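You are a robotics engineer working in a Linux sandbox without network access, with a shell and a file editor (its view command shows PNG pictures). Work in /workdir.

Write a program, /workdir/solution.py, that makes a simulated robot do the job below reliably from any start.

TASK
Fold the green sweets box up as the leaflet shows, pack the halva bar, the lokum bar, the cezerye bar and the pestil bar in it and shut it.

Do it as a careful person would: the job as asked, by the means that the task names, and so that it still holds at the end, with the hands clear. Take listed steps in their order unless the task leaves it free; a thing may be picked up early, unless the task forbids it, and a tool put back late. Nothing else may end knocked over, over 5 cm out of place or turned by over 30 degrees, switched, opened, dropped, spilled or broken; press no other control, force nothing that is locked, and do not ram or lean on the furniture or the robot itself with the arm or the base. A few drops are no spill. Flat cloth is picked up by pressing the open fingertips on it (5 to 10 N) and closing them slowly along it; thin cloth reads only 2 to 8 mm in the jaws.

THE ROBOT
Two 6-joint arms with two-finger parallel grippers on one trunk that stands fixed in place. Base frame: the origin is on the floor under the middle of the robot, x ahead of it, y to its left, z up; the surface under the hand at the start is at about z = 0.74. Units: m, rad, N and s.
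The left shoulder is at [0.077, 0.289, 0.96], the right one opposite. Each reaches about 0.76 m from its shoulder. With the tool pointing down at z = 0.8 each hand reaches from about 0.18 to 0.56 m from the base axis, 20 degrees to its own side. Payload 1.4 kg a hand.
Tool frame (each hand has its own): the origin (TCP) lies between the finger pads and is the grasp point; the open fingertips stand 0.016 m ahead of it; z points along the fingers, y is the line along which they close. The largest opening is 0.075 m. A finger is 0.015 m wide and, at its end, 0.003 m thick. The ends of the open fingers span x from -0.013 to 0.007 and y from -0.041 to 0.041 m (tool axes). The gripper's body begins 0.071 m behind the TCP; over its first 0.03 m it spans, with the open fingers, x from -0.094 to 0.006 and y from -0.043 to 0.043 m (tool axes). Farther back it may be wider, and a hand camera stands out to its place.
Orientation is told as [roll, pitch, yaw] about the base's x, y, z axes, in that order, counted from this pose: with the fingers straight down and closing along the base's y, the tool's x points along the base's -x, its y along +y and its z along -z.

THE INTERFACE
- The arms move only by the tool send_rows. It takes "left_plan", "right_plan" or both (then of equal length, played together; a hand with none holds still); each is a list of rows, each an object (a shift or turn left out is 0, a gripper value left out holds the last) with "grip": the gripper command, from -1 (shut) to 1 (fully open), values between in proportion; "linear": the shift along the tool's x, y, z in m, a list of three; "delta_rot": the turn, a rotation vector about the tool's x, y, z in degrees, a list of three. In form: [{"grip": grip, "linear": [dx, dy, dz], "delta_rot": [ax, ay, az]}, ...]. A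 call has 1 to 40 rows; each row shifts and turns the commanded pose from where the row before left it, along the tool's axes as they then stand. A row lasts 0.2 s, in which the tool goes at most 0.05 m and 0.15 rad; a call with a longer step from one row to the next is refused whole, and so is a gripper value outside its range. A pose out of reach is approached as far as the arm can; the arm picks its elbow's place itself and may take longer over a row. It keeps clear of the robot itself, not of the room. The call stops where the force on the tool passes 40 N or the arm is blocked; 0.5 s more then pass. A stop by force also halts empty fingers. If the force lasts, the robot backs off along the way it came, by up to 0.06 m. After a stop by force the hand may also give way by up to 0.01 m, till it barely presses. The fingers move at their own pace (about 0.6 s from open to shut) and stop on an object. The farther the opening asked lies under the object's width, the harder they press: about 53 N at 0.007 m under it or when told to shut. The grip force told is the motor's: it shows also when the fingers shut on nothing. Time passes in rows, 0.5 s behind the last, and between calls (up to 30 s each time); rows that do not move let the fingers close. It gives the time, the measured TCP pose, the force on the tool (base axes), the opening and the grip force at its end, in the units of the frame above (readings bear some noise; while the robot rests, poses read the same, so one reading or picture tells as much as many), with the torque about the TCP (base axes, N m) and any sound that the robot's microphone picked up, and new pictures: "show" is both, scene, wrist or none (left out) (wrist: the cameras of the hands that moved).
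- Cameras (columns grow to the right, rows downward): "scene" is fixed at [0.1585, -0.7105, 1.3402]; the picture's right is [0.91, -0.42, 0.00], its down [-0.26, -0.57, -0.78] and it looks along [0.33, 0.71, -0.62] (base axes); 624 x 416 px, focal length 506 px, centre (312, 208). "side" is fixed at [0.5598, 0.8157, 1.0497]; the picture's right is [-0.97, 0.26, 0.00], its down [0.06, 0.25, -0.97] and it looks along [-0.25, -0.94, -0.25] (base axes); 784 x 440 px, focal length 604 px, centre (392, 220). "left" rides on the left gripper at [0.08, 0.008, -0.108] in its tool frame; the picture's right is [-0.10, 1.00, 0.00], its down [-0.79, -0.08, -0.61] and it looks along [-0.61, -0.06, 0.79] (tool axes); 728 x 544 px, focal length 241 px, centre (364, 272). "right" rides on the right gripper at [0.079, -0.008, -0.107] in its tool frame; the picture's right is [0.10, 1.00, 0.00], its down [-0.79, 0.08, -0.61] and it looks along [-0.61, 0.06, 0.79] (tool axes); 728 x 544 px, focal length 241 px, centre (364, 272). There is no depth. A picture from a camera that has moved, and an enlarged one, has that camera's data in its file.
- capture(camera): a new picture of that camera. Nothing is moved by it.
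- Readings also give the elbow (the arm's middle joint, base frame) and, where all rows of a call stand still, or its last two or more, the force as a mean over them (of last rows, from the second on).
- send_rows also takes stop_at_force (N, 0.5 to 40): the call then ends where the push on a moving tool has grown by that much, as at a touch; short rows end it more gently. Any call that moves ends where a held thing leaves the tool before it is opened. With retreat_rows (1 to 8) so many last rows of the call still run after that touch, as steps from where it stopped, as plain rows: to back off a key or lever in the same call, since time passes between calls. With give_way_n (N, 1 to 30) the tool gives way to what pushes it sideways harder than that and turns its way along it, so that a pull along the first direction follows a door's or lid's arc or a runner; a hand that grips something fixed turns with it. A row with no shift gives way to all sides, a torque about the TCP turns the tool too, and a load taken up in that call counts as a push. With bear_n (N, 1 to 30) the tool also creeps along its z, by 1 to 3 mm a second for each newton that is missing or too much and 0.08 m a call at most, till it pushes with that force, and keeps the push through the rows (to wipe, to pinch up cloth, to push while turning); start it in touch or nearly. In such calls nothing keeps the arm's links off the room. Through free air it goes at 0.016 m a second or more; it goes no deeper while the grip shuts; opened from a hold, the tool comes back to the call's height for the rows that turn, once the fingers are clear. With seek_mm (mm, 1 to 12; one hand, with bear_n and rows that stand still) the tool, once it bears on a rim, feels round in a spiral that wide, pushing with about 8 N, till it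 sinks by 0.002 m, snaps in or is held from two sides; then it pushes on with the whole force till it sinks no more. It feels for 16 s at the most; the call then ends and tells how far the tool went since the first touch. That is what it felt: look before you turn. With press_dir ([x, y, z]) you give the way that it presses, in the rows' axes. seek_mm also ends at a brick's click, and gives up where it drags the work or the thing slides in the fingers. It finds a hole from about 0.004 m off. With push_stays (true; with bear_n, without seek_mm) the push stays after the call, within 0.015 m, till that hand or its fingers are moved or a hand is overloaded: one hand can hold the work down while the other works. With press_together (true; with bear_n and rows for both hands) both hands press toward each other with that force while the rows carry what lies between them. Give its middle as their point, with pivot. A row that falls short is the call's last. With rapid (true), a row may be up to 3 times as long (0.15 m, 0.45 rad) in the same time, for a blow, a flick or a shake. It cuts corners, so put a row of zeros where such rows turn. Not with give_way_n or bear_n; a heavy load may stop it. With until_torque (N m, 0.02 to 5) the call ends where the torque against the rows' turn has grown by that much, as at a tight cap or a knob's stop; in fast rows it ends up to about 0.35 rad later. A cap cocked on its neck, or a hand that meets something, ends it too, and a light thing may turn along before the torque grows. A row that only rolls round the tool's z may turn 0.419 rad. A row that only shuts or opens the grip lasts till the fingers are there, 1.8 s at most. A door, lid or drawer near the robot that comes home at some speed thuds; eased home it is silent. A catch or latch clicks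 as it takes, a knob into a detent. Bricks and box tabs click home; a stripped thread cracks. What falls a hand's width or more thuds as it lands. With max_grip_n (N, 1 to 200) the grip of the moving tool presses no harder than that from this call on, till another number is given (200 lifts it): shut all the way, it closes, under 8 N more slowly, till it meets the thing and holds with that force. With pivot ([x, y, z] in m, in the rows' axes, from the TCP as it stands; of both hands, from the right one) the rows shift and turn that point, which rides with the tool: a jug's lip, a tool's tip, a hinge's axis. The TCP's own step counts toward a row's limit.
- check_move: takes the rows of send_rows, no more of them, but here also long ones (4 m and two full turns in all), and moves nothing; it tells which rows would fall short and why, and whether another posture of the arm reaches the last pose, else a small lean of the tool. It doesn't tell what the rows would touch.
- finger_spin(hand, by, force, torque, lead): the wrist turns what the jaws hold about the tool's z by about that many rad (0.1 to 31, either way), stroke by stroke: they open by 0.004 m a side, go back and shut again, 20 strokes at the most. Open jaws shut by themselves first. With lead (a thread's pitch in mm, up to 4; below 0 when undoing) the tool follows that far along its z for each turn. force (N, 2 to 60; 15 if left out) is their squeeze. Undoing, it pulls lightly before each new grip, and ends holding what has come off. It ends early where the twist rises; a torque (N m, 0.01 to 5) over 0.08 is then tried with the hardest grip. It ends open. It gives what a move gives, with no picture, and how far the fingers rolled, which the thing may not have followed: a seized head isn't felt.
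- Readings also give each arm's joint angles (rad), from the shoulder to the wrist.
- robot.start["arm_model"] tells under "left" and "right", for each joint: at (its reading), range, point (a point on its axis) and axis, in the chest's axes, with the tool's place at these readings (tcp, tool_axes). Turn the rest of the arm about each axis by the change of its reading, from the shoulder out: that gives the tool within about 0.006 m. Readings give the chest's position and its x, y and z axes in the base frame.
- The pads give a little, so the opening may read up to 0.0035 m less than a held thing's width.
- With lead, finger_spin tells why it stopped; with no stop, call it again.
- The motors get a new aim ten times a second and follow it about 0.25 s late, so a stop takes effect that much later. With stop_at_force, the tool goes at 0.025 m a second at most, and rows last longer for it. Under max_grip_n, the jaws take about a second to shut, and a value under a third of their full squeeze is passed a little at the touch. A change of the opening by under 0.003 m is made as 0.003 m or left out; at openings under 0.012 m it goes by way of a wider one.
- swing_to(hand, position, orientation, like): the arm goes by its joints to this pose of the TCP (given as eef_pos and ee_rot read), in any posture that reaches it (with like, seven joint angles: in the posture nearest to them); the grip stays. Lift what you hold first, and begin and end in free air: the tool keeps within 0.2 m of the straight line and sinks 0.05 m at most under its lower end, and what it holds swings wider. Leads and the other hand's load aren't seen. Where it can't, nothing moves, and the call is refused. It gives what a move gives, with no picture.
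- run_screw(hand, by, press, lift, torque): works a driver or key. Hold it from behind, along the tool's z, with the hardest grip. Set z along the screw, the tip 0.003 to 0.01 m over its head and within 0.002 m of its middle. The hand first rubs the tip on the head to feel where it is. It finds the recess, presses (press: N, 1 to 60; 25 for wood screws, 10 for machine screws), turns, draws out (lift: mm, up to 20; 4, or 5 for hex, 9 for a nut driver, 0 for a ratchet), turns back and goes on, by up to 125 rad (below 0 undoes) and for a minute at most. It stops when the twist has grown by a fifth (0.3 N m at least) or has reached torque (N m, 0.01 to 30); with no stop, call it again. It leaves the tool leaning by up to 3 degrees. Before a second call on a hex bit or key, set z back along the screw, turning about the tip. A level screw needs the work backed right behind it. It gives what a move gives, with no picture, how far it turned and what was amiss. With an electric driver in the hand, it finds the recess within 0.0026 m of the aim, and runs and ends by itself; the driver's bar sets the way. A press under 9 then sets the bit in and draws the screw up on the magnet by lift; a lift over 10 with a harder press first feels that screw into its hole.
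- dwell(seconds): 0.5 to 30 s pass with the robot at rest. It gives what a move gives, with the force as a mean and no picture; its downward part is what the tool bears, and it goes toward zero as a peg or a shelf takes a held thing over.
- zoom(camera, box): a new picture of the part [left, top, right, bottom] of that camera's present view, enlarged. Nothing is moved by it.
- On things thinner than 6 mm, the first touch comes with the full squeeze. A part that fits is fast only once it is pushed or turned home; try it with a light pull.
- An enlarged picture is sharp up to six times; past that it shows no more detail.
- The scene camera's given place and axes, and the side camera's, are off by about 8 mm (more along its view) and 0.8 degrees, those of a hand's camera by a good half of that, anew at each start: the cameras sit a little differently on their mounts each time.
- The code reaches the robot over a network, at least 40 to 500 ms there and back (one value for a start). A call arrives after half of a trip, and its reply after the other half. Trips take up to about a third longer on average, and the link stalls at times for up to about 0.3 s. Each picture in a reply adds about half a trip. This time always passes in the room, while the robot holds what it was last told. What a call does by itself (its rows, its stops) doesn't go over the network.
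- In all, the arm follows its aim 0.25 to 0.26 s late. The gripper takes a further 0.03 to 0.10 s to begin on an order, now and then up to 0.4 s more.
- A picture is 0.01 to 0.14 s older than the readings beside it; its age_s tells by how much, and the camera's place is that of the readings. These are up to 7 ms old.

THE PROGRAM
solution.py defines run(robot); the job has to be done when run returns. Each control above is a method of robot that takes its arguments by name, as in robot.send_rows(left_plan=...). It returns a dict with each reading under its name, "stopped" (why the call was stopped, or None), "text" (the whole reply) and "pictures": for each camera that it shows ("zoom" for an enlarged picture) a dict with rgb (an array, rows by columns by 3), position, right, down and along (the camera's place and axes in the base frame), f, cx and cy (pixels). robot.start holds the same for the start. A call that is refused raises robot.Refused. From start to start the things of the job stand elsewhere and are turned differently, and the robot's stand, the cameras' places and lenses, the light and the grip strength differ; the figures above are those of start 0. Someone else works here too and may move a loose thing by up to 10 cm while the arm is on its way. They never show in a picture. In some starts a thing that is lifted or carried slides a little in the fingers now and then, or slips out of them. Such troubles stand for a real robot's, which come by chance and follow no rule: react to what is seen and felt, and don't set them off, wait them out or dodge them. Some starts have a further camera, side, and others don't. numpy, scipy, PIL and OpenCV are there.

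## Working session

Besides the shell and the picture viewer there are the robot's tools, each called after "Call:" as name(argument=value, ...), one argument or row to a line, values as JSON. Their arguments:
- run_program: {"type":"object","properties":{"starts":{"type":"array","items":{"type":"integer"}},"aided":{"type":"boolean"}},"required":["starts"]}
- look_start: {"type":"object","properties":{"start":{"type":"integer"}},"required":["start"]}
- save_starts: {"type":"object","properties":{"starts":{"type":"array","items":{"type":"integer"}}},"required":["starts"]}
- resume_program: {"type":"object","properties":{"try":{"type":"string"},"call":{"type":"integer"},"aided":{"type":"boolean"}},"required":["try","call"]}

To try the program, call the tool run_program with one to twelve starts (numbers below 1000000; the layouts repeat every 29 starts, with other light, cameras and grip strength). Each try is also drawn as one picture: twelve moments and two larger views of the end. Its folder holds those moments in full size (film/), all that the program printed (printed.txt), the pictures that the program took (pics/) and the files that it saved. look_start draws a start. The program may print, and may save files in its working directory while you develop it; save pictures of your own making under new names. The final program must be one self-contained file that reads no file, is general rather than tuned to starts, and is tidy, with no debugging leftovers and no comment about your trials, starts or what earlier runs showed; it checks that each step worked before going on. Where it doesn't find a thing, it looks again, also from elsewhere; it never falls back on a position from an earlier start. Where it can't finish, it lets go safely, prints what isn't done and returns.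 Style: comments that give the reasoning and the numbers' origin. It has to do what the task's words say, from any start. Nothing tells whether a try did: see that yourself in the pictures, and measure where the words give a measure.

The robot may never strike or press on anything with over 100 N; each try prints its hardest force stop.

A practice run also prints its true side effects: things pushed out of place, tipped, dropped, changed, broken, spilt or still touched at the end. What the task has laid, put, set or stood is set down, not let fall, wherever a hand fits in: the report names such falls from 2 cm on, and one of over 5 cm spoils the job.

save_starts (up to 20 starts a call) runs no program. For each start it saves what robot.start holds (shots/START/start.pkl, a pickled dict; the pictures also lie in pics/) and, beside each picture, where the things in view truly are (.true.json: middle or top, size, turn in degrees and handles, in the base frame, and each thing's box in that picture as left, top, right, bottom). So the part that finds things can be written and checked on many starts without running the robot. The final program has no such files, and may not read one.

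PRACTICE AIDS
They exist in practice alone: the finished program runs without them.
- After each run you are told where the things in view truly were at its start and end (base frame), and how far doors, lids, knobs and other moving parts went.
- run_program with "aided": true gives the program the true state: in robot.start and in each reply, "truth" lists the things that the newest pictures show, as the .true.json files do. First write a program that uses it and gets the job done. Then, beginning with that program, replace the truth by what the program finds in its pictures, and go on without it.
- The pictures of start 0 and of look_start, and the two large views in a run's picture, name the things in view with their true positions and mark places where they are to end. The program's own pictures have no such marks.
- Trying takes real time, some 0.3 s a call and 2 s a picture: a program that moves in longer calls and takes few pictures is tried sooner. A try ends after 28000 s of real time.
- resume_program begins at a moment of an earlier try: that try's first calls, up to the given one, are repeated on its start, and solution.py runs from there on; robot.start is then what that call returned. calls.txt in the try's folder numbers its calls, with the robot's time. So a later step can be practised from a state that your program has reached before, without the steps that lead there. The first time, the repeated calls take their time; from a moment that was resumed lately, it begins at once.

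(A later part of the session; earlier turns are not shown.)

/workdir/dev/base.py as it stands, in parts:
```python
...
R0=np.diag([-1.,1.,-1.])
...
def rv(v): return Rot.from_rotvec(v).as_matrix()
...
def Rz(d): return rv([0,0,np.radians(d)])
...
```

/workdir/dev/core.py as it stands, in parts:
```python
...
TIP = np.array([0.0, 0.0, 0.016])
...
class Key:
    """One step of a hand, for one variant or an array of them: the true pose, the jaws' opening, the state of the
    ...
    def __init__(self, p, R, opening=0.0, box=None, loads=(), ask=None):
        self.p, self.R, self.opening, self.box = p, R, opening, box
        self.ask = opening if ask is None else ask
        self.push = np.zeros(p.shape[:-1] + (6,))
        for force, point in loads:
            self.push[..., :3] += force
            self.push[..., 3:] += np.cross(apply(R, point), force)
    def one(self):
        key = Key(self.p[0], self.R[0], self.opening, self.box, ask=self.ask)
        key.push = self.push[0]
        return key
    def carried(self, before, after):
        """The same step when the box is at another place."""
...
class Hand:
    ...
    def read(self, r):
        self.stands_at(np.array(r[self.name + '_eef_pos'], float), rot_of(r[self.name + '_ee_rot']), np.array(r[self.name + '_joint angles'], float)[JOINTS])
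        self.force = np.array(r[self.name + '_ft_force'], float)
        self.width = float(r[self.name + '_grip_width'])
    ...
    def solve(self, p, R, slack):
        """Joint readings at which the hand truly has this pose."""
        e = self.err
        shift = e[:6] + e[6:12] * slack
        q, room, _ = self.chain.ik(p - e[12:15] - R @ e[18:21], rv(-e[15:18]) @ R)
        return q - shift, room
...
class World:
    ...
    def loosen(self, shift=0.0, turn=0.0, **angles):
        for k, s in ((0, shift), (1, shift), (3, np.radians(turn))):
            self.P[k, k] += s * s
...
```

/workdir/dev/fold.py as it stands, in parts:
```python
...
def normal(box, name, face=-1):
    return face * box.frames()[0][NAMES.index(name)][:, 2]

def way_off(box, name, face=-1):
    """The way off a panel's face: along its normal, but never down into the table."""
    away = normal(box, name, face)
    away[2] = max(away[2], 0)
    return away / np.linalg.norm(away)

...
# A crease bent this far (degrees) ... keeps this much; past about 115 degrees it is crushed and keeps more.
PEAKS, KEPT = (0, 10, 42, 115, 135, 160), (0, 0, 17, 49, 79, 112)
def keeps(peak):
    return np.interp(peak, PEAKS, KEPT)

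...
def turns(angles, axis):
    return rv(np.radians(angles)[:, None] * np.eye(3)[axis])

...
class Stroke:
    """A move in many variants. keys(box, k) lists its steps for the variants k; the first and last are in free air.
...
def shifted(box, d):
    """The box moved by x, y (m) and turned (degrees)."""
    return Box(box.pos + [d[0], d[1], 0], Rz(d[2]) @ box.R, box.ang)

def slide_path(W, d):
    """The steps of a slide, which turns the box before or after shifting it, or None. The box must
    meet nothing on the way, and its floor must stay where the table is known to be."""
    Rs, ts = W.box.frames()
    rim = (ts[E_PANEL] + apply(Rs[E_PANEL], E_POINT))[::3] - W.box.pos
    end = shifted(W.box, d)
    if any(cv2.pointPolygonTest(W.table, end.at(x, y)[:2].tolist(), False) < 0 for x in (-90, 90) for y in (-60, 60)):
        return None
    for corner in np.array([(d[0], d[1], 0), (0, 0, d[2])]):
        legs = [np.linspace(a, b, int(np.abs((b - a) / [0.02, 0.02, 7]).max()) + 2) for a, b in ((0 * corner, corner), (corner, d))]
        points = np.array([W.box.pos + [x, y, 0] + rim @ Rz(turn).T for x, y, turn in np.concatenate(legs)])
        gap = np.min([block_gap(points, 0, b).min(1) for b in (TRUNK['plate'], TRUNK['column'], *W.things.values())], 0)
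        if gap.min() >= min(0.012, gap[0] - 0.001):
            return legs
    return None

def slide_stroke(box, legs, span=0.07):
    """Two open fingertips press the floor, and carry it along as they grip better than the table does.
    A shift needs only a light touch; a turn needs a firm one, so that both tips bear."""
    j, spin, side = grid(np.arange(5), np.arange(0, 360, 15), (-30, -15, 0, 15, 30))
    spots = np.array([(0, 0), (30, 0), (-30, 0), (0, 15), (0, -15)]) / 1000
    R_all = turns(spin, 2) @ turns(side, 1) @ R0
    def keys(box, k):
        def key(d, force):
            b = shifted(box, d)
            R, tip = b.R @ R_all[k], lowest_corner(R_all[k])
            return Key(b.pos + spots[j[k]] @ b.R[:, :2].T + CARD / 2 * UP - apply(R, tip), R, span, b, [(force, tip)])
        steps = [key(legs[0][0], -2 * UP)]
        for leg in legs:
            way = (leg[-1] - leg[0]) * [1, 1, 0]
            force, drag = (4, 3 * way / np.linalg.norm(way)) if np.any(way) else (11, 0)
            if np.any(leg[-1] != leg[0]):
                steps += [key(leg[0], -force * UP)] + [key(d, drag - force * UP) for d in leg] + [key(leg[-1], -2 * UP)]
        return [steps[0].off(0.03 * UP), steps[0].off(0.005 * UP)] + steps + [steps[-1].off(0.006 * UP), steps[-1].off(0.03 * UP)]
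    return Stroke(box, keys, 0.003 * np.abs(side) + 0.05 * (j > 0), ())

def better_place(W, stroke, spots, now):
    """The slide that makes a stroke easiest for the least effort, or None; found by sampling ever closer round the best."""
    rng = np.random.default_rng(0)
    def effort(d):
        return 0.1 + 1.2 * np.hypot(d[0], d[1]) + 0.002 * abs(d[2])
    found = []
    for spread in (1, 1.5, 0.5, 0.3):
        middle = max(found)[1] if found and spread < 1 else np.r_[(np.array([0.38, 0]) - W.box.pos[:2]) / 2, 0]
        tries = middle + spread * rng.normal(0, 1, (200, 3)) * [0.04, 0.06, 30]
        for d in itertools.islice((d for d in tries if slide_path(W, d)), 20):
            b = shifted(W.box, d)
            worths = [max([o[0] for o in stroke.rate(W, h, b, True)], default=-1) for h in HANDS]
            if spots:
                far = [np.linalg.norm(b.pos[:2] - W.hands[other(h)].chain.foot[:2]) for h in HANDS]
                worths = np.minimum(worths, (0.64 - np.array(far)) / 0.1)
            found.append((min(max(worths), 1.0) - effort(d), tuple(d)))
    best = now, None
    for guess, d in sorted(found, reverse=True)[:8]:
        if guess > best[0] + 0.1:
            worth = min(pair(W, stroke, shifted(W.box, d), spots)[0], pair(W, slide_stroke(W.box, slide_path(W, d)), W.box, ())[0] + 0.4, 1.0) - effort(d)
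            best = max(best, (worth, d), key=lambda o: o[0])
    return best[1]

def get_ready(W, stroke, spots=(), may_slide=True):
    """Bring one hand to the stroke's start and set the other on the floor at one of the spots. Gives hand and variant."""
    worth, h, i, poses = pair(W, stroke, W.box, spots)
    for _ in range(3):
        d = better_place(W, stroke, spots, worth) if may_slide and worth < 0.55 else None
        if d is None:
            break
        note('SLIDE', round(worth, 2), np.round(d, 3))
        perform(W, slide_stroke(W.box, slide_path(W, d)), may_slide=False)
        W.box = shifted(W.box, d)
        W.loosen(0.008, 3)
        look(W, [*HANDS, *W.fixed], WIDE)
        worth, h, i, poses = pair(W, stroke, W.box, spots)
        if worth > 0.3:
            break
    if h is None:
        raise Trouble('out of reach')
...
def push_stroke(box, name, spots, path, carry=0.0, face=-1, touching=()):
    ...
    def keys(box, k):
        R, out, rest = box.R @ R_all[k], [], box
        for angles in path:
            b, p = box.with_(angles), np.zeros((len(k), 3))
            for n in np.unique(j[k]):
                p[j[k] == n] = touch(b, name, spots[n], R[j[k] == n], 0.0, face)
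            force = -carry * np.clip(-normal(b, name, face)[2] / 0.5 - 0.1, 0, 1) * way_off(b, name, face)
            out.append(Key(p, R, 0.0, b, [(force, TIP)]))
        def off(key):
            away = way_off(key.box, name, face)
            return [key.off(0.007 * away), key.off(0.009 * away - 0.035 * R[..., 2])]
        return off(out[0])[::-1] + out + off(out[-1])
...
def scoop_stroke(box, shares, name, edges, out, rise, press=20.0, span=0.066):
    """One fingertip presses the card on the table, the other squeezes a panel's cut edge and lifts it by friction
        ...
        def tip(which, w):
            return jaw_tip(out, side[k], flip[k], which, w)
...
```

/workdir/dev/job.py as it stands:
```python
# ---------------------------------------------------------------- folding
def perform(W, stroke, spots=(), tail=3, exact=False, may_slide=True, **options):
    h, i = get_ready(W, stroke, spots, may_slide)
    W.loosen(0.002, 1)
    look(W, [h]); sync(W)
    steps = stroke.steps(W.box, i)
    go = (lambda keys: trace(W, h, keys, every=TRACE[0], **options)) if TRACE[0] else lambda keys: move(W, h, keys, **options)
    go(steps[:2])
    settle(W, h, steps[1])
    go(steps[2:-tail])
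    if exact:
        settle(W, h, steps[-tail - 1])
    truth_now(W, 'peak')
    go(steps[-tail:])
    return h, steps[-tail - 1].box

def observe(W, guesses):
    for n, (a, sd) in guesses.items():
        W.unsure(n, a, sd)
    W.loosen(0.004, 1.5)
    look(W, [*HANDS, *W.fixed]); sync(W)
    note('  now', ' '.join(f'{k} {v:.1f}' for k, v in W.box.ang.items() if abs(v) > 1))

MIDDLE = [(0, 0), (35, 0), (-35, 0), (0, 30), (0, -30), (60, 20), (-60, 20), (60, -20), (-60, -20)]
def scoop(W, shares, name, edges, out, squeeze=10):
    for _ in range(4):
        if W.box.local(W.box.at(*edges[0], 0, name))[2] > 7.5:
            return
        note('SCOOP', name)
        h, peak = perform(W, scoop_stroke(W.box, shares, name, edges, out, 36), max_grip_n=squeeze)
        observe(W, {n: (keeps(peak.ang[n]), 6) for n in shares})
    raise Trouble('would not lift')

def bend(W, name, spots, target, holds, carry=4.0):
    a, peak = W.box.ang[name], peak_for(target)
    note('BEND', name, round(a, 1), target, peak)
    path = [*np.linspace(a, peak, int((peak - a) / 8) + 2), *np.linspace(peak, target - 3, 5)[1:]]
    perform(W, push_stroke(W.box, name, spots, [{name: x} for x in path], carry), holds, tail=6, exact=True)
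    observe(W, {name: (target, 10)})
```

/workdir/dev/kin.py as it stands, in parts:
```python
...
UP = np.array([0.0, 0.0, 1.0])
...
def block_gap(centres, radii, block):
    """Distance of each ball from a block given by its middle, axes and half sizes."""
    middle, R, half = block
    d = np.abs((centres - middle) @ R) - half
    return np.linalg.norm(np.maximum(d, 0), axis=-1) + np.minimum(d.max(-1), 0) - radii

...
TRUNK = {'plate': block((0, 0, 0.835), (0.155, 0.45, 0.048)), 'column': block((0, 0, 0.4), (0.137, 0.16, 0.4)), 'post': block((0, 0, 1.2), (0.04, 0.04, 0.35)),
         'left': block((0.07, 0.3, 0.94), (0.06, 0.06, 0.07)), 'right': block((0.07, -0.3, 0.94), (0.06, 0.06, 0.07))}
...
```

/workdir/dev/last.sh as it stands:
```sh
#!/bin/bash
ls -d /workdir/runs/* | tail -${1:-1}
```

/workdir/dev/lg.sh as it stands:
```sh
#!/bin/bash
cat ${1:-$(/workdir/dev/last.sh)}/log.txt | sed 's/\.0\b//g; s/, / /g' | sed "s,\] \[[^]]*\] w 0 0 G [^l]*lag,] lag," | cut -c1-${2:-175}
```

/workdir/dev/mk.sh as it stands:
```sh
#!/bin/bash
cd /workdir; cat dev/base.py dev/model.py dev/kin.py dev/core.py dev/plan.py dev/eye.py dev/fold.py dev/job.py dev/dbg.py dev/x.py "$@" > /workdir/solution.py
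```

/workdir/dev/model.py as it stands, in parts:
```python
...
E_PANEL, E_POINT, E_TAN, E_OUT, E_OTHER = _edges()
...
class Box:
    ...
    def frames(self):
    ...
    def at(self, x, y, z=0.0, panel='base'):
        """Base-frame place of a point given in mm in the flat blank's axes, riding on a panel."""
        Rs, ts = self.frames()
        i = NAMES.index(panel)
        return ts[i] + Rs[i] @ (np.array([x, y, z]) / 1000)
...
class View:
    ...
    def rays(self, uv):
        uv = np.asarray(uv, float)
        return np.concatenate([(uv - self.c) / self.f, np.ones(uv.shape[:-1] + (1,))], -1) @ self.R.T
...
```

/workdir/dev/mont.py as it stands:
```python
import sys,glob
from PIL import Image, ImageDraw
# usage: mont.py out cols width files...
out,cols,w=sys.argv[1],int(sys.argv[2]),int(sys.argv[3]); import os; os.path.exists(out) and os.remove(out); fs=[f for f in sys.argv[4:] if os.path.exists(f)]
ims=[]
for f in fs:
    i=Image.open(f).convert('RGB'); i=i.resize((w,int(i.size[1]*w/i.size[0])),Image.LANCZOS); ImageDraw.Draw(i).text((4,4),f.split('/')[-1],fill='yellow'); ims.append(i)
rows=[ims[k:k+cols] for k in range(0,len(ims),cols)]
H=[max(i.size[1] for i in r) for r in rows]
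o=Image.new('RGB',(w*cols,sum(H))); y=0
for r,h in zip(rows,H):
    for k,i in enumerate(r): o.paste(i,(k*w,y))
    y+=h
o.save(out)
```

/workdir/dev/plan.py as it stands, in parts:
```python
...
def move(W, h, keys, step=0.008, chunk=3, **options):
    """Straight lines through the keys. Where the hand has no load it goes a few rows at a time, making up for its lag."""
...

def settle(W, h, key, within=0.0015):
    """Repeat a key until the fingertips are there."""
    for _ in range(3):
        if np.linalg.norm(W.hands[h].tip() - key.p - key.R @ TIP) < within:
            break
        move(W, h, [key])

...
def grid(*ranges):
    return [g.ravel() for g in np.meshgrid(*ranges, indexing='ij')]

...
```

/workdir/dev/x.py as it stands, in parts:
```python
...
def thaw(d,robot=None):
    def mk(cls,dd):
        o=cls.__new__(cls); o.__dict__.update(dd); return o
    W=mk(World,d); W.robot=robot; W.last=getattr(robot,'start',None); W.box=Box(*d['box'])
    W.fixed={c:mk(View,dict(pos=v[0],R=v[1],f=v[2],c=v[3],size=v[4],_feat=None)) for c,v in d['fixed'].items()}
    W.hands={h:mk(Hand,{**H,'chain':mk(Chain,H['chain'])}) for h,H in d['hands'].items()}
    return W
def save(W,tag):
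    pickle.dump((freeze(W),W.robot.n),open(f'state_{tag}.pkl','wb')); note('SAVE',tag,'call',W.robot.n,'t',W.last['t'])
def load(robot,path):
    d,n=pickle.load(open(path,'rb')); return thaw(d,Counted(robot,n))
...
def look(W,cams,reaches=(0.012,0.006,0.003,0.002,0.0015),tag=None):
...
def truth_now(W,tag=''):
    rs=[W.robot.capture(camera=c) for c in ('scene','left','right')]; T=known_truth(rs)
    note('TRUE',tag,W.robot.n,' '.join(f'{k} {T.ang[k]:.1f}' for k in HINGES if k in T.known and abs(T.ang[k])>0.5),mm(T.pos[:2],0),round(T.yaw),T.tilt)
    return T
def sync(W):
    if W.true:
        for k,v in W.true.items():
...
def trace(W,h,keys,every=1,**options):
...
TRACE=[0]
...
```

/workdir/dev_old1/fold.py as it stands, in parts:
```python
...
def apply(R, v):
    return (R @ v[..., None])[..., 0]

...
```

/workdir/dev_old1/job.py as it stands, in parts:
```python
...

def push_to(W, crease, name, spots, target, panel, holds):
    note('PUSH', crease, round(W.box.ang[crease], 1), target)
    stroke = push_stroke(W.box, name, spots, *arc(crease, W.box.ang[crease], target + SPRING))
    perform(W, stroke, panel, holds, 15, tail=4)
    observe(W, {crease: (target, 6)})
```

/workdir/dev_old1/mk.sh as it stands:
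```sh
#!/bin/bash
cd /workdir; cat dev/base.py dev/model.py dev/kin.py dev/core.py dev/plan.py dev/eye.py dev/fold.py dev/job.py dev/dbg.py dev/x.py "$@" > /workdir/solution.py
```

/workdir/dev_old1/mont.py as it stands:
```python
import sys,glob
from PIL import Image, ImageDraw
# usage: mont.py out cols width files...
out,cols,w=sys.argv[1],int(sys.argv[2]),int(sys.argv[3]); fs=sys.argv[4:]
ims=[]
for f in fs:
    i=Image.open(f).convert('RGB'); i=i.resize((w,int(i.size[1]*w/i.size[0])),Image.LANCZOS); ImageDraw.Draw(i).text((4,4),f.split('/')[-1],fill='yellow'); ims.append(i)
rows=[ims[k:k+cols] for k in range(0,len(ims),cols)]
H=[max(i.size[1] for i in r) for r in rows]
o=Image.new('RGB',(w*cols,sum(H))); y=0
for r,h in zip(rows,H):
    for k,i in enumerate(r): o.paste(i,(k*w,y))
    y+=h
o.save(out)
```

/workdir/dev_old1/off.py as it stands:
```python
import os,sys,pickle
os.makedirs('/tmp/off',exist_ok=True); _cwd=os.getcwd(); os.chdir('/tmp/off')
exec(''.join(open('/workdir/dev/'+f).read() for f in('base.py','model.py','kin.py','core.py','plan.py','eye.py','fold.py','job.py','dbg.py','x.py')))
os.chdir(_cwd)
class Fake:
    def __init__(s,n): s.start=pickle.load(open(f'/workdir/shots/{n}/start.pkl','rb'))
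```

```bash
cd /workdir; sed -i 's/| cut/| sed "s,\\] \\[[^]]*\\] w 0 0 G [^l]*lag,] lag," | cut/' dev/lg.sh; dev/lg.sh
```

```text
left [[-5 -19 -25 -10 -11 -11] [2 25 7 17 14 12]] [[-5 -19 -26 -13 -11 -10] [6 25 8 17 10 11]]
right [[-5 -26 -8 -23 -35 -8] [18 30 19 41 11 25]] [[-6 -30 -21 -10 -9 -12] [7 29 11 17 10 11]]
READY right 117 0.99
look 85 right (109 141) off [2 0 -0] 0 
   s 0 tips [133.7 -1.6 59.3] lag [2 -0 2] [0 -0 -0] push [0 0 0] F [-5 -3 2]  box [-2 -0] 0
   s 1 tips [135.4 -1 24.2] lag [2 1 2] [-0 -0 -0] push [0 0 0] F [0 -1 -3]  box [-2 -0] 0
   s 2 tips [133 -1.2 24] lag [-2 1 2] [0 0 -0] push [0 0 0] F [-7 -4 2]  box [-2 -0] 0
   s 3 tips [128.2 -1 27.8] lag [-5 1 2] [-0 1 -0] push [0 0 0] F [-8 -3 2] side+ 63 box [-2 -0] 0
   s 4 tips [119.8 -0.9 31.3] lag [-5 1 -0] [-0 1 0] push [0 0 0] F [-9 -4 2] side+ 74 box [-2 -0] 0
   s 5 tips [111 -0.4 33.2] lag [-7 1 -1] [-0 1 0] push [0 0 0] F [-9 -3 2] side+ 85 box [-2 -0] 0
   s 6 tips [102.9 -0.3 33.5] lag [-8 1 -1] [-0 1 0] push [0 0 0] F [-8 -3 2] side+ 96 box [-2 -0] 0
   s 7 tips [95.6 -0.5 32.6] lag [-8 1 -2] [-1 2 0] push [0 0 0] F [-7 -2 2] side+ 104 box [-2 -0] 0
   s 8 tips [91.1 -0.3 31.4] lag [-9 0 -3] [-1 2 0] push [0 0 0] F [-8 -3 2] side+ 110 box [-2 -0] 0
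   s 9 tips [86.4 -0.4 29.6] lag [-9 0 -5] [-1 2 0] push [0 0 0] F [-8 -3 0] side+ 117 box [-2 -0] 0
TRUE peak 112 side+ 116.8 [350 -71] -1 0
   s 10 tips [92.1 -0.2 31.9] lag [-8 1 -2] [0 1 0] push [0 0 0] F [6 5 -1] side+ 107 box [-2 -0] 0
   s 11 tips [107.2 -0.3 33.6] lag [-8 2 -1] [1 1 0] push [0 0 0] F [5 3 -2] side+ 88 box [-2 -0] 0
   s 12 tips [119.5 -1.4 31.8] lag [-4 2 -1] [0 1 -0] push [0 0 0] F [8 4 -1] side+ 74 box [-2 -0] 0
   s 13 tips [124.9 -1.6 30.1] lag [-2 1 1] [0 0 -0] push [0 0 0] F [7 5 -2] side+ 67 box [-2 -0] 0
   s 14 tips [120 -3.2 64.4] lag [1 1 1] [0 -0 0] push [0 0 0] F [0 1 4] side+ 64 box [-2 -0] 0
look 124 left right scene side (709 835) off [2 1 -0] 1 
  now side+ 63.5
```

```bash
cd /workdir; python3 - <<'E'
s=open('dev/fold.py').read()
a=s.index("def slide_path");b=s.index("def better_place")
s=s[:a]+'''def slide_path(W, d):
    """The steps of a slide, which turns the box before, while or after shifting it, or None. The box must
    meet nothing on the way, and its floor must stay where the table is known to be."""
    Rs, ts = W.box.frames()
    rim = (ts[E_PANEL] + apply(Rs[E_PANEL], E_POINT))[::3] - W.box.pos
    end = shifted(W.box, d)
    if any(cv2.pointPolygonTest(W.table, end.at(x, y)[:2].tolist(), False) < 0 for x in (-90, 90) for y in (-60, 60)):
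        return None
    for corner in np.array([np.array(d) / 2, (d[0], d[1], 0), (0, 0, d[2])]):
        path = np.concatenate([np.linspace(a, b, int(np.abs((b - a) / [0.02, 0.02, 7]).max()) + 2) for a, b in ((0 * corner, corner), (corner, d))])
        points = np.array([W.box.pos + [x, y, 0] + rim @ Rz(turn).T for x, y, turn in path])
        gap = np.min([block_gap(points, 0, b).min(1) for b in (TRUNK['plate'], TRUNK['column'], *W.things.values())], 0)
        if gap.min() >= min(0.012, gap[0] - 0.001):
            return path
    return None

def handles(box):
    """Places where the jaws can pinch a standing wall: panel, spot and the bearing of its outside."""
    out = [('side' + t, (s * 120, y), 90 - 90 * s) for t, s in SIDES for y in (0, -30, 30) if box.ang['side' + t] > 55]
    return out + [('front', (x, -90), -90) for x in (0, -40, 40) if min(box.ang[n] for n in ('front', 'top', 'inner')) > 80]
SIDES = (('+', 1), ('-', -1))

def slide_stroke(box, path):
    """The jaws pinch a wall and take the box along, lifted a little so that they don't press it on the table."""
    grips = handles(box)
    j, side, flip = grid(np.arange(len(grips)), np.arange(-40, 41, 10), (90, -90))
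    out = np.array([g[2] for g in grips])[j]
    R_all = turns(out, 2) @ turns(side, 0) @ turns(flip, 2) @ R0
    def keys(box, k):
        def key(d, lift, opening):
            b = shifted(box, d)
            R = b.R @ R_all[k]
            return Key(np.array([b.at(*spot, 0, name) for name, spot, _ in grips])[j[k]] + lift * UP - R @ TIP, R, max(opening, 0.004), b, ask=opening)
        first = [key(path[0], 0.05, 0.034), key(path[0], 0, 0.034)] + [key(path[0], 0, 0)] * 5
        return first + [key(d, 0.004, 0) for d in path] + [key(path[-1], 0, 0)] + [key(path[-1], z, 0.034) for z in (0, 0, 0.05)]
    return Stroke(box, keys, 0.003 * np.abs(side) + 0.03 * (j % 3 > 0), [g[0] for g in grips] + ['top', 'inner'])

'''+s[b:]
s=s.replace("if slide_path(W, d))","if slide_path(W, d) is not None)")
s=s.replace("if may_slide and worth < 0.55 else None","if may_slide and worth < 0.55 and handles(W.box) else None")
s=s.replace("perform(W, slide_stroke(W.box, slide_path(W, d)), may_slide=False)","perform(W, slide_stroke(W.box, slide_path(W, d)), may_slide=False, max_grip_n=20)")
s=s.replace("PEAKS, KEPT = (0, 10, 42, 115, 135, 160), (0, 0, 17, 49, 79, 112)","PEAKS, KEPT = (0, 12, 42, 106, 138, 160), (0, 0, 17, 56, 82, 102)")
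s=s.replace("""            force = -carry * np.clip(-normal(b, name, face)[2] / 0.5 - 0.1, 0, 1) * way_off(b, name, face)
            out.append(Key(p, R, 0.0, b, [(force, TIP)]))
""","""            force = -carry * np.clip(-normal(b, name, face)[2] / 0.5 - 0.1, 0, 1) * way_off(b, name, face)
            out.append(Key(p, R, 0.0, b, [(force, TIP)]))
            out[-1].into = -way_off(b, name, face)
""")
open('dev/fold.py','w').write(s)

s=open('dev/core.py').read()
s=s.replace("""        self.push = np.zeros(p.shape[:-1] + (6,))
""","""        self.into = None          # the way into a panel that resists with an unknown force
        self.push = np.zeros(p.shape[:-1] + (6,))
""")
s=s.replace("""        key.push = self.push[0]
        return key
""","""        key.push, key.into = self.push[0], self.into
        return key
    def plus(self, force):
        key = Key(self.p, self.R, self.opening, self.box, [(force, TIP)], self.ask)
        key.push += self.push
        return key
""")
open('dev/core.py','w').write(s)

s=open('dev/plan.py').read()
s=s.replace("def settle(W, h","""def drive(W, h, keys, most=6.0, **options):
    \"\"\"Go through keys that push a panel, adding as much force as it takes to keep up with them.\"\"\"
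    extra = 0.01
    for key in keys:
        if not (trace if TRACE[0] else move)(W, h, [key.plus(extra * key.into)], **options):
            return False
        lag = (key.p + key.R @ TIP - W.hands[h].tip()) @ key.into
        extra = np.clip(extra + 150 * lag, 0.01, most)     # the arm gives about 1 mm to 0.25 N
    return True

def settle(W, h""")
open('dev/plan.py','w').write(s)

s=open('dev/job.py').read()
a=s.index("def perform");b=s.index("def observe")
s=s[:a]+'''def perform(W, stroke, spots=(), may_slide=True, **options):
    h, i = get_ready(W, stroke, spots, may_slide)
    W.loosen(0.002, 1)
    look(W, [h]); sync(W)
    steps = stroke.steps(W.box, i)
    go = (lambda keys: trace(W, h, keys, every=TRACE[0], **options)) if TRACE[0] else lambda keys: move(W, h, keys, **options)
    go(steps[:2])
    settle(W, h, steps[1])
    for resists, keys in itertools.groupby(steps[2:], lambda s: s.into is not None):
        drive(W, h, keys) if resists else go(list(keys))
    return h

'''+s[b:]
s=s.replace("""        h, peak = perform(W, scoop_stroke(W.box, shares, name, edges, out, 36), max_grip_n=squeeze)
        observe(W, {n: (keeps(peak.ang[n]), 6) for n in shares})""","""        perform(W, scoop_stroke(W.box, shares, name, edges, out, 36), max_grip_n=squeeze)
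        observe(W, {n: (keeps(W.box.ang[n] + 30 * share), 6) for n, share in shares.items()})""")
s=s.replace("*np.linspace(peak, target - 3, 5)[1:]]","peak, peak, *np.linspace(peak, target - 3, 4)[1:]]").replace(", holds, tail=6, exact=True)",", holds)")
s=s.replace("    observe(W, {name: (target, 10)})","    observe(W, {name: (target, 10)}); truth_now(W)")
open('dev/job.py','w').write(s)
E
cat > dev/e24.py <<'E'
def run2(robot):
    W=load(robot,'/workdir/runs/037_start20/state_scooped+.pkl'); TRACE[0]=0
    for t,s in SIDES:
        n='side'+t
        scoop(W,{n:1},n,[(s*141.5,y) for y in(0,-25,25,-45,45)],90-90*s); save(W,'scooped'+t)
        bend(W,n,[(s*129,y) for y in(0,-35,35)],82,MIDDLE); save(W,n)
    for t,s in SIDES:
        bend(W,'fear'+t,[(s*115,-100)],85,MIDDLE)
        bend(W,'bear'+t,[(s*115,97)],85,MIDDLE); save(W,'ears'+t)
E
dev/mk.sh dev/e24.py
```

```text
(no output)
```

Call:
resume_program(
  try="037_start20",
  call=33,
  aided=true,
)

```text
start 20: the program ran to its end; ended at 422 s after 332 calls; force stops 0; side effects: gb box is still touched; picture: runs/041_start20/film.png
truly, at the start (base frame, m): green sweets box middle [0.354, -0.071, 0.741], turned 0.0 degrees; halva bar middle [0.273, 0.258, 0.749], turned -1.0 degrees; green sweets box inside top [0.354, -0.069, 0.743], turned 0.0 degrees; lokum bar middle [0.446, 0.293, 0.749], turned 77.0 degrees; cezerye bar middle [0.25, -0.302, 0.749], turned -4.0 degrees; pestil bar middle [0.401, -0.289, 0.749], turned -174.0 degrees; green sweets box inner wall middle [0.354, -0.212, 0.741], turned to 0.0 degrees (shut 90.0, open 0.0); green sweets box wall top middle [0.354, -0.186, 0.741], turned to -0.0 degrees (shut 90.0, open 0.0); green sweets box front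 wall middle [0.354, -0.16, 0.741], turned to -0.0 degrees (shut 90.0, open 0.0); green sweets box left front ear middle [0.235, -0.163, 0.741], turned to -0.0 degrees (shut 90.0, open 0.0); green sweets box left lid wing middle [0.245, 0.105, 0.741], turned to 0.0 degrees (shut 90.0, open 0.0); green sweets box left back ear middle [0.235, 0.018, 0.741], turned to 0.0 degrees (shut 90.0, open 0.0); green sweets box lid middle [0.354, 0.102, 0.741], turned to -0.0 degrees (shut 90.0, open 0.0); green sweets box back wall middle [0.354, 0.018, 0.741], turned to -0.0 degrees (shut 90.0, open 0.0); green sweets box right front ear middle [0.473, -0.163, 0.741], turned to -0.0 degrees (shut 90.0, open 0.0); green sweets box left side middle [0.235, -0.071, 0.741], turned to 0.0 degrees (shut 90.0, open 0.0)
truly, at the end (base frame, m): green sweets box middle [0.422, -0.076, 0.741], turned -3.0 degrees; halva bar middle [0.273, 0.258, 0.749], turned -1.0 degrees; green sweets box inside top [0.422, -0.074, 0.743], turned -3.0 degrees; lokum bar middle [0.446, 0.293, 0.749], turned 77.0 degrees; cezerye bar middle [0.25, -0.302, 0.749], turned -4.0 degrees; pestil bar middle [0.401, -0.289, 0.749], turned -174.0 degrees; green sweets box right side middle [0.524, -0.081, 0.763], turned to 76.0 degrees (shut 90.0, open 0.0); green sweets box left back ear middle [0.345, -0.006, 0.771], turned to 86.1 degrees (shut 90.0, open 0.0); green sweets box front wall middle [0.417, -0.165, 0.742], turned to 0.3 degrees (shut 90.0, open 0.0); green sweets box back wall middle [0.427, 0.014, 0.741], turned to 0.0 degrees (shut 90.0, open 0.0); green sweets box left lid wing middle [0.323, 0.106, 0.742], turned to 0.3 degrees (shut 90.0, open 0.0); green sweets box right front ear middle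 [0.519, -0.173, 0.763], turned to 0.5 degrees (shut 90.0, open 0.0); green sweets box right back ear middle [0.528, 0.007, 0.763], turned to 1.3 degrees (shut 90.0, open 0.0); green sweets box wall top middle [0.416, -0.191, 0.742], turned to -0.0 degrees (shut 90.0, open 0.0); green sweets box left side middle [0.318, -0.07, 0.763], turned to 69.2 degrees (shut 90.0, open 0.0); green sweets box left front ear middle [0.34, -0.14, 0.772], turned to 78.4 degrees (shut 90.0, open 0.0)
truly, parts that move: green sweets box inner wall turns from 90 (shut) to 0 (open) degrees: 0 at the start, 0 to 0.7 on the way, 0.7 at the end; green sweets box wall top turns from 90 (shut) to 0 (open) degrees: -0 at the start, -0 to 0.2 on the way, -0 at the end; green sweets box front wall turns from 90 (shut) to 0 (open) degrees: -0 at the start, -1.2 to 1 on the way, 0.3 at the end; green sweets box left front ear turns from 90 (shut) to 0 (open) degrees: -0 at the start, -2 to 141 on the way, 78.4 at the end; green sweets box left lid wing turns from 90 (shut) to 0 (open) degrees: 0 at the start, 0 to 0.3 on the way, 0.3 at the end; green sweets box left back ear turns from 90 (shut) to 0 (open) degrees: 0 at the start, -2 to 154.5 on the way, 86.1 at the end; green sweets box lid turns from 90 (shut) to 0 (open) degrees: -0 at the start, -0.1 to -0 on the way, -0 at the end; green sweets box back wall turns from 90 (shut) to 0 (open) degrees: -0 at the start, -2.2 to 0.3 on the way, 0 at the end
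```

```bash
cd /workdir; dev/lg.sh | grep -v "^  now"
```

```text
SAVE scooped+ call 33 t 36.5
BEND side+ 12 82 138
READY right 326 0.67
look 38 left (121 149) off [2 1 -0] 0 
look 41 right (146 171) off [1 1 -0] 0 
look 68 left right scene side (748 839) off [2 1 -0] 0 
TRUE  74 side+ 76 fear+ -1.1 bear+ -1.1 [349 -71] -1 0
SAVE side+ call 74 t 84.1
SCOOP side-
SLIDE 0.17 [ 0.019  0.002 -3.643]
READY right 12 1.12
look 79 right (185 215) off [3 0 -0] 0 
look 91 left right scene side (877 1028) off [3 1 -0] 0 
READY right 11 1.11
look 98 right (167 183) off [2 1 0] -1 
look 105 left right scene side (892 1070) off [3 0 1] -1 
SCOOP side-
READY right 11 1.09
look 110 right (173 186) off [2 1 1] -1 
look 116 left right scene side (892 1075) off [3 0 1] 0 
SAVE scooped- call 119 t 142.9
BEND side- 13.3 82 138
SLIDE 0.54 [ 0.051 -0.006  1.408]
READY right 12 0.99
look 122 right (194 243) off [3 1 1] 1 
look 135 left right scene side (1049 1236) off [3 0 1] 0 
READY right 101 0.8
look 142 left (125 155) off [3 0 2] 0 
look 145 right (113 120) off [3 0 2] 0 
look 175 left right scene side (464 597) off [3 -1 2] 0 
TRUE  181 side+ 75.9 fear+ 1.1 bear+ -1.1 side- 74.7 fear- -1.3 bear- -1.3 [419 -75] -3 0
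SAVE side- call 181 t 221.7
BEND fear+ -0.1 85 141.3
READY right 131 0.55
look 186 left (107 158) off [5 -2 1] 0 
look 189 right (169 215) off [5 -3 1] 0 
look 221 left right scene side (609 828) off [3 -1 1] -1 fear+ 86/1
TRUE  227 inner 0.7 side+ 76 fear+ 0.7 bear+ -1.1 side- 74.6 bear- -1.3 [420 -77] -3 0
BEND bear+ -0.1 85 141.3
READY left 243 0.87
look 232 right (127 146) off [3 -1 1] -1 
look 235 left (77 87) off [1 0 1] 0 
look 267 left right scene side (648 902) off [3 -1 1] 0 bear+ 84/1
TRUE  273 inner 0.7 side+ 76 bear+ 1.3 side- 74.6 fear- -1.3 [422 -75] -3 0
SAVE ears+ call 273 t 323.6
BEND fear- 0 85 141.3
READY right 110 1.09
look 278 left (149 200) off [2 -4 1] 0 
look 281 right (128 186) off [3 -2 1] 0 
look 313 left right scene side (617 805) off [3 -1 1] 0 side- 75/69
TRUE  319 inner 0.7 side+ 76 bear+ 1.3 side- 68.9 fear- 78.4 bear- -1.3 [422 -76] -3 0
BEND bear- 0 85 141.3
READY left 259 1.04
look 324 right (153 176) off [3 -1 1] 0 
look 327 left (103 149) off [3 -1 1] 0 
look 359 left right scene side (660 728) off [3 -1 1] 0 
TRUE  365 side+ 76 bear+ 1.3 side- 69.2 fear- 78.4 bear- 86.1 [422 -76] -3 0
SAVE ears- call 365 t 421.7
```

```bash
cd /workdir; cat > dev/e25.py <<'E'
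def run2(robot):
    W=load(robot,'/workdir/runs/041_start20/state_side-.pkl'); TRACE[0]=1
    bend(W,'fear+',[(115,-100)],85,MIDDLE)
E
dev/mk.sh dev/e25.py
```

```text
(no output)
```

Call:
resume_program(
  try="041_start20",
  call=181,
  aided=true,
)

```text
start 20: the program ran to its end; ended at 275 s after 75 calls; force stops 0; side effects: gb box is still touched; picture: runs/042_start20/film.png
truly, at the start (base frame, m): green sweets box middle [0.354, -0.071, 0.741], turned 0.0 degrees; halva bar middle [0.273, 0.258, 0.749], turned -1.0 degrees; green sweets box inside top [0.354, -0.069, 0.743], turned 0.0 degrees; lokum bar middle [0.446, 0.293, 0.749], turned 77.0 degrees; cezerye bar middle [0.25, -0.302, 0.749], turned -4.0 degrees; pestil bar middle [0.401, -0.289, 0.749], turned -174.0 degrees; green sweets box inner wall middle [0.354, -0.212, 0.741], turned to 0.0 degrees (shut 90.0, open 0.0); green sweets box wall top middle [0.354, -0.186, 0.741], turned to -0.0 degrees (shut 90.0, open 0.0); green sweets box front wall middle [0.354, -0.16, 0.741], turned to -0.0 degrees (shut 90.0, open 0.0); green sweets box left front ear middle [0.235, -0.163, 0.741], turned to -0.0 degrees (shut 90.0, open 0.0); green sweets box left lid wing middle [0.245, 0.105, 0.741], turned to 0.0 degrees (shut 90.0, open 0.0); green sweets box left back ear middle [0.235, 0.018, 0.741], turned to 0.0 degrees (shut 90.0, open 0.0); green sweets box lid middle [0.354, 0.102, 0.741], turned to -0.0 degrees (shut 90.0, open 0.0); green sweets box back wall middle [0.354, 0.018, 0.741], turned to -0.0 degrees (shut 90.0, open 0.0); green sweets box right front ear middle [0.473, -0.163, 0.741], turned to -0.0 degrees (shut 90.0, open 0.0); green sweets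 box left side middle [0.235, -0.071, 0.741], turned to 0.0 degrees (shut 90.0, open 0.0)
truly, at the end (base frame, m): green sweets box middle [0.418, -0.079, 0.741], turned -5.0 degrees; halva bar middle [0.273, 0.258, 0.749], turned -1.0 degrees; green sweets box inside top [0.419, -0.077, 0.743], turned -5.0 degrees; lokum bar middle [0.446, 0.293, 0.749], turned 77.0 degrees; cezerye bar middle [0.25, -0.302, 0.749], turned -4.0 degrees; pestil bar middle [0.401, -0.289, 0.749], turned -174.0 degrees; green sweets box back wall middle [0.426, 0.01, 0.742], turned to 0.0 degrees (shut 90.0, open 0.0); green sweets box right front ear middle [0.512, -0.179, 0.763], turned to 0.6 degrees (shut 90.0, open 0.0); green sweets box left side middle [0.316, -0.071, 0.763], turned to 74.6 degrees (shut 90.0, open 0.0); green sweets box wall top middle [0.409, -0.194, 0.742], turned to -0.0 degrees (shut 90.0, open 0.0); green sweets box front wall middle [0.411, -0.168, 0.742], turned to 0.0 degrees (shut 90.0, open 0.0); green sweets box left back ear middle [0.323, 0.018, 0.763], turned to -1.3 degrees (shut 90.0, open 0.0); green sweets box inner wall middle [0.407, -0.219, 0.742], turned to 0.7 degrees (shut 90.0, open 0.0); green sweets box right side middle [0.52, -0.087, 0.763], turned to 76.0 degrees (shut 90.0, open 0.0); green sweets box right back ear middle [0.528, 0.001, 0.763], turned to -1.1 degrees (shut 90.0, open 0.0); green sweets box lid middle [0.432, 0.094, 0.742], turned to -0.0 degrees (shut 90.0, open 0.0)
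truly, parts that move: green sweets box inner wall turns from 90 (shut) to 0 (open) degrees: 0 at the start, 0 to 0.8 on the way, 0.7 at the end; green sweets box wall top turns from 90 (shut) to 0 (open) degrees: -0 at the start, -0 to 0.2 on the way, -0 at the end; green sweets box front wall turns from 90 (shut) to 0 (open) degrees: -0 at the start, -1.4 to 1 on the way, 0 at the end; green sweets box left front ear turns from 90 (shut) to 0 (open) degrees: -0 at the start, -2 to 0.1 on the way, -1.3 at the end; green sweets box left lid wing turns from 90 (shut) to 0 (open) degrees: 0 at the start, 0 to 0.3 on the way, 0.3 at the end; green sweets box left back ear turns from 90 (shut) to 0 (open) degrees: 0 at the start, -2 to 0 on the way, -1.3 at the end; green sweets box lid turns from 90 (shut) to 0 (open) degrees: -0 at the start, -0.1 to -0 on the way, -0 at the end; green sweets box back wall turns from 90 (shut) to 0 (open) degrees: -0 at the start, -0.1 to 0.4 on the way, 0 at the end
```

```bash
cd /workdir; dev/lg.sh | head -16;  d=$(dev/last.sh); python3 dev/mont.py /tmp/m.png 3 400 $d/s_00[1-6].png
```

```text
BEND fear+ -0.1 85 141.3
READY right 131 0.55
look 186 left (104 155) off [5 -2 1] 0 
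look 189 right (171 215) off [5 -4 1] 0 
   s 0 tips [121.2 -103.7 53.2] lag [1 -1 -1] [0 0 -0] push [0 0 0] F [9 2 -0] fear+ 2 bear+ -1 bear- -1 box [-5 3] 0
   s 1 tips [119 -100.6 28.3] lag [3 1 -10] [-0 -0 1] push [0 0 0] F [1 1 -4] fear+ 2 bear+ -1 bear- -1 box [-5 3] 0
   s 2 tips [109.3 -102.4 10.6] lag [5 2 6] [0 -1 -0] push [-2 -0 0] F [-11 -3 2] side+ 78 fear+ 7 bear+ -1 bear- -1 box [-5 3] 0
   s 3 tips [106.5 -102.5 13.7] lag [4 1 5] [0 -1 -0] push [-2 0 0] F [-10 -3 1] side+ 80 fear+ 6 bear+ -1 bear- -1 box [-5 2] 0
   s 4 tips [104.7 -102.8 14.9] lag [2 -0 6] [0 -1 -0] push [-1 0 0] F [-8 -2 2] side+ 83 fear+ 6 bear+ -1 bear- -1 box [-5 2] 0
   s 5 tips [103 -103.1 16.5] lag [1 -1 5] [-0 -0 -0] push [-1 1 0] F [-9 -2 2] side+ 85 fear+ 6 bear+ -1 bear- -1 box [-5 2] 0
   s 6 tips [100.4 -103.2 18.7] lag [-1 -2 4] [-0 0 -0] push [-1 1 0] F [-9 -3 2] side+ 88 fear+ 6 bear+ -1 bear- -1 box [-5 2] 0
   s 7 tips [99 -102.8 21.6] lag [-4 -3 2] [-0 1 -0] push [-1 1 0] F [-10 -1 1] side+ 89 fear+ 7 bear+ -1 bear- -1 box [-5 2] 0
   s 8 tips [95.3 -102.5 21.9] lag [-5 -3 3] [-1 1 -0] push [-1 1 0] F [-10 -1 1] side+ 92 fear+ 9 bear+ -1 bear- -1 box [-5 2] 0
   s 9 tips [92 -102.3 22.7] lag [-7 -2 3] [-1 1 -0] push [-1 1 0] F [-8 -1 3] side+ 96 fear+ 11 bear+ -1 bear- -1 box [-5 2] 0
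   s 10 tips [89.7 -101.3 23.2] lag [-10 0 3] [-0 2 -0] push [-1 1 0] F [-10 -1 3] side+ 98 fear+ 13 bear+ -1 bear- -1 box [-5 2] 0
   s 11 tips [89 -97.6 26.7] lag [-14 -0 -0] [0 3 -0] push [-1 2 0] F [-9 0 3] side+ 98 fear+ 13 bear+ -1 bear- -1 box [-5 2] 0
```

View /tmp/m.png

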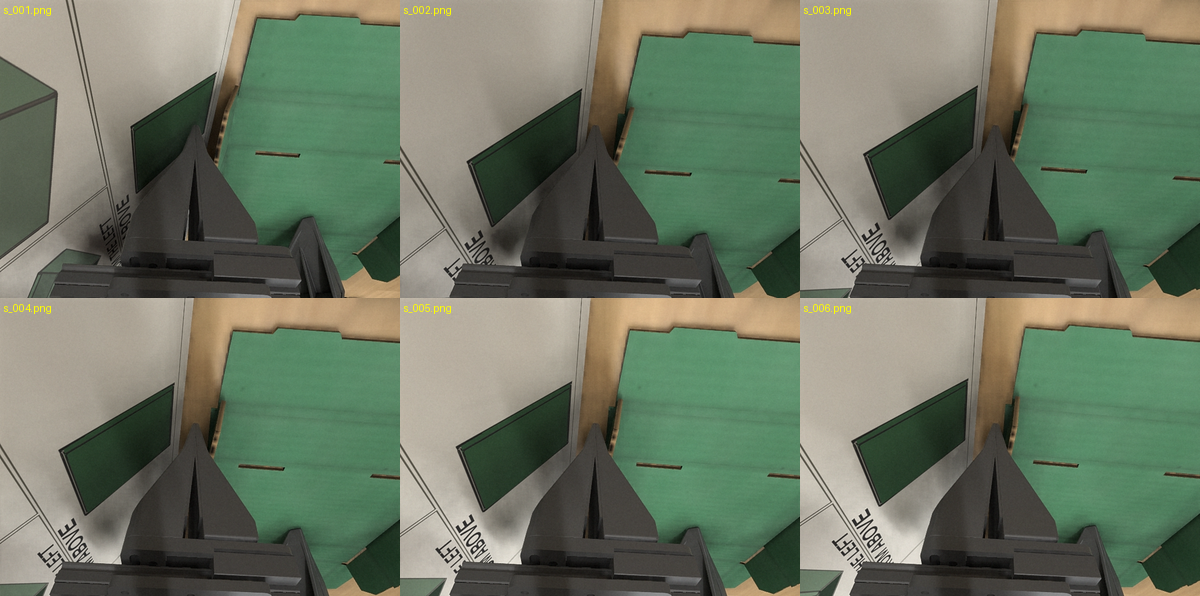

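```bash
cd /workdir; python3 - <<'E'
import cv2,numpy as np
ims=[cv2.imread(f'/workdir/shots/20/pics/000_{c}.png') for c in('scene','side','left','right')]
a=cv2.resize(ims[0][30:330,0:220],None,fx=3,fy=3,interpolation=cv2.INTER_CUBIC); b=cv2.resize(ims[1][80:300,170:380],None,fx=3,fy=3,interpolation=cv2.INTER_CUBIC)
o=np.zeros((900,1290,3),np.uint8); o[:,:660]=a; o[:660,660:]=b; cv2.imwrite('/tmp/m.png',o)
E
python3 dev/mont.py /tmp/m2.png 4 400 shots/{20,6,28,0}/pics/000_left.png shots/{20,6,28,0}/pics/000_right.png
```

```text
(no output)
```

View /tmp/m.png

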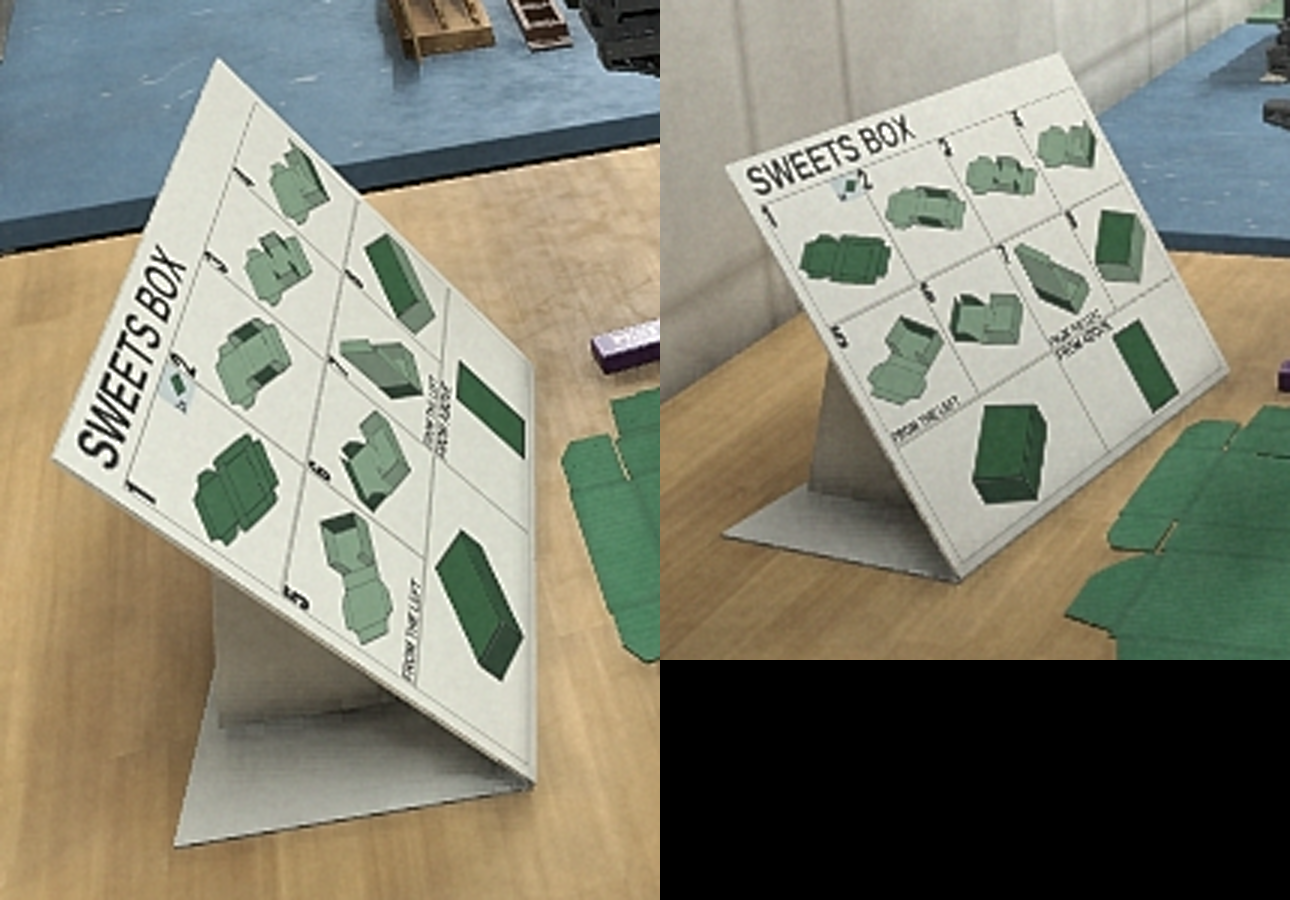

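View /tmp/m2.png

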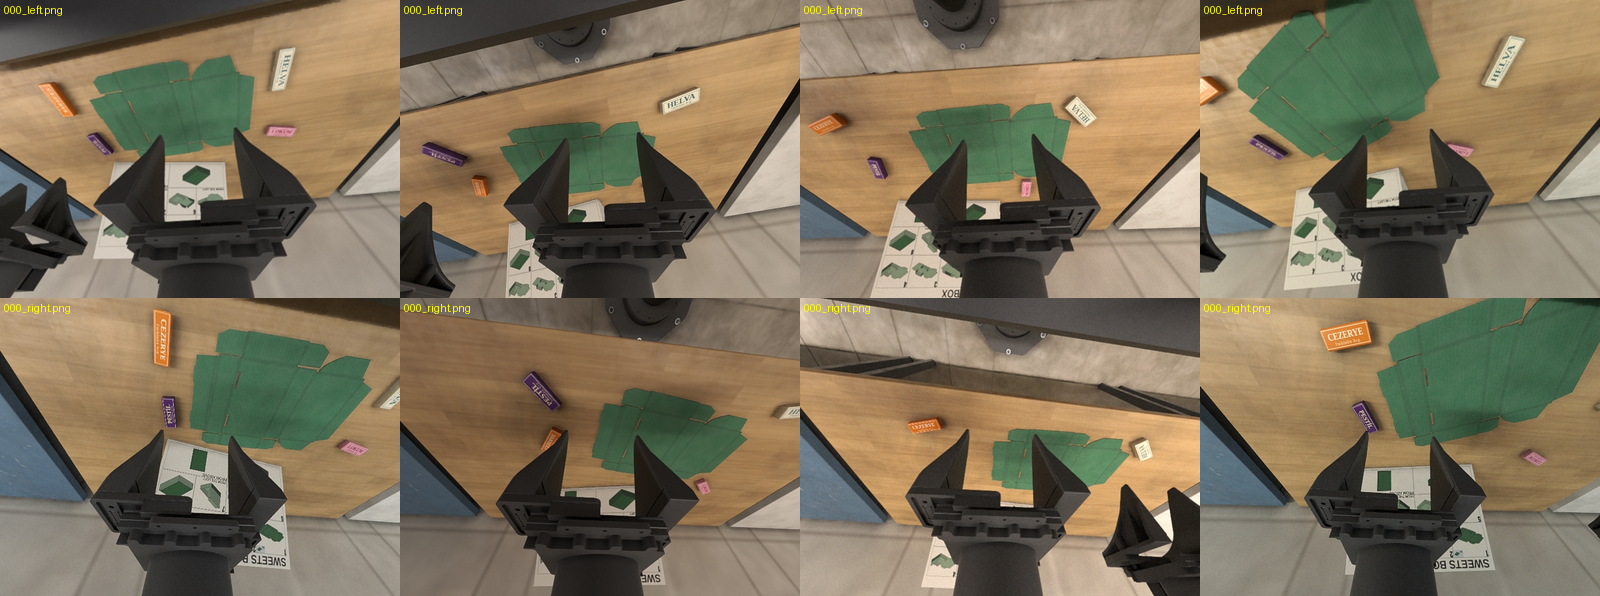

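```bash
cd /workdir; cat > /tmp/t3.py <<'E'
exec(open('/workdir/dev/off.py').read())
W=thaw(pickle.load(open('/workdir/runs/041_start20/state_side-.pkl','rb'))[0])
uv={'scene':[(17.3,182.7),(73,49.3),(177.7,154),(178.7,291)],'side':[(192,134.3),(303,97.7),(359.3,203.7),(271,272.7)]}
P=[]
for i in range(4):
    A=np.zeros((3,3));b=np.zeros(3)
    for c in uv:
        v=W.fixed[c]; e=W.cam_err[c]; o=v.pos+e[:3]; d=rv(e[3:])@v.rays(np.array(uv[c][i])-0.5); d/=np.linalg.norm(d); M=np.eye(3)-np.outer(d,d); A+=M; b+=M@o
    P.append(np.linalg.solve(A,b))
P=np.array(P); print(P.round(3),np.linalg.norm(P-np.roll(P,1,0),axis=1).round(3),P.mean(0).round(3))
u=(P[0]+P[1]-P[2]-P[3])/2; print(np.degrees(np.arcsin(u[2]/np.linalg.norm(u))),np.degrees(np.arctan2(u[1],u[0])))
E
python3 /tmp/t3.py
```

```text
[[ 0.716  0.087  1.011]
 [ 0.641 -0.325  1.009]
 [ 0.494 -0.291  0.749]
 [ 0.568  0.112  0.747]] [0.304 0.419 0.3   0.41 ] [ 0.605 -0.104  0.879]
60.15901415671139 -11.362450417860948
```

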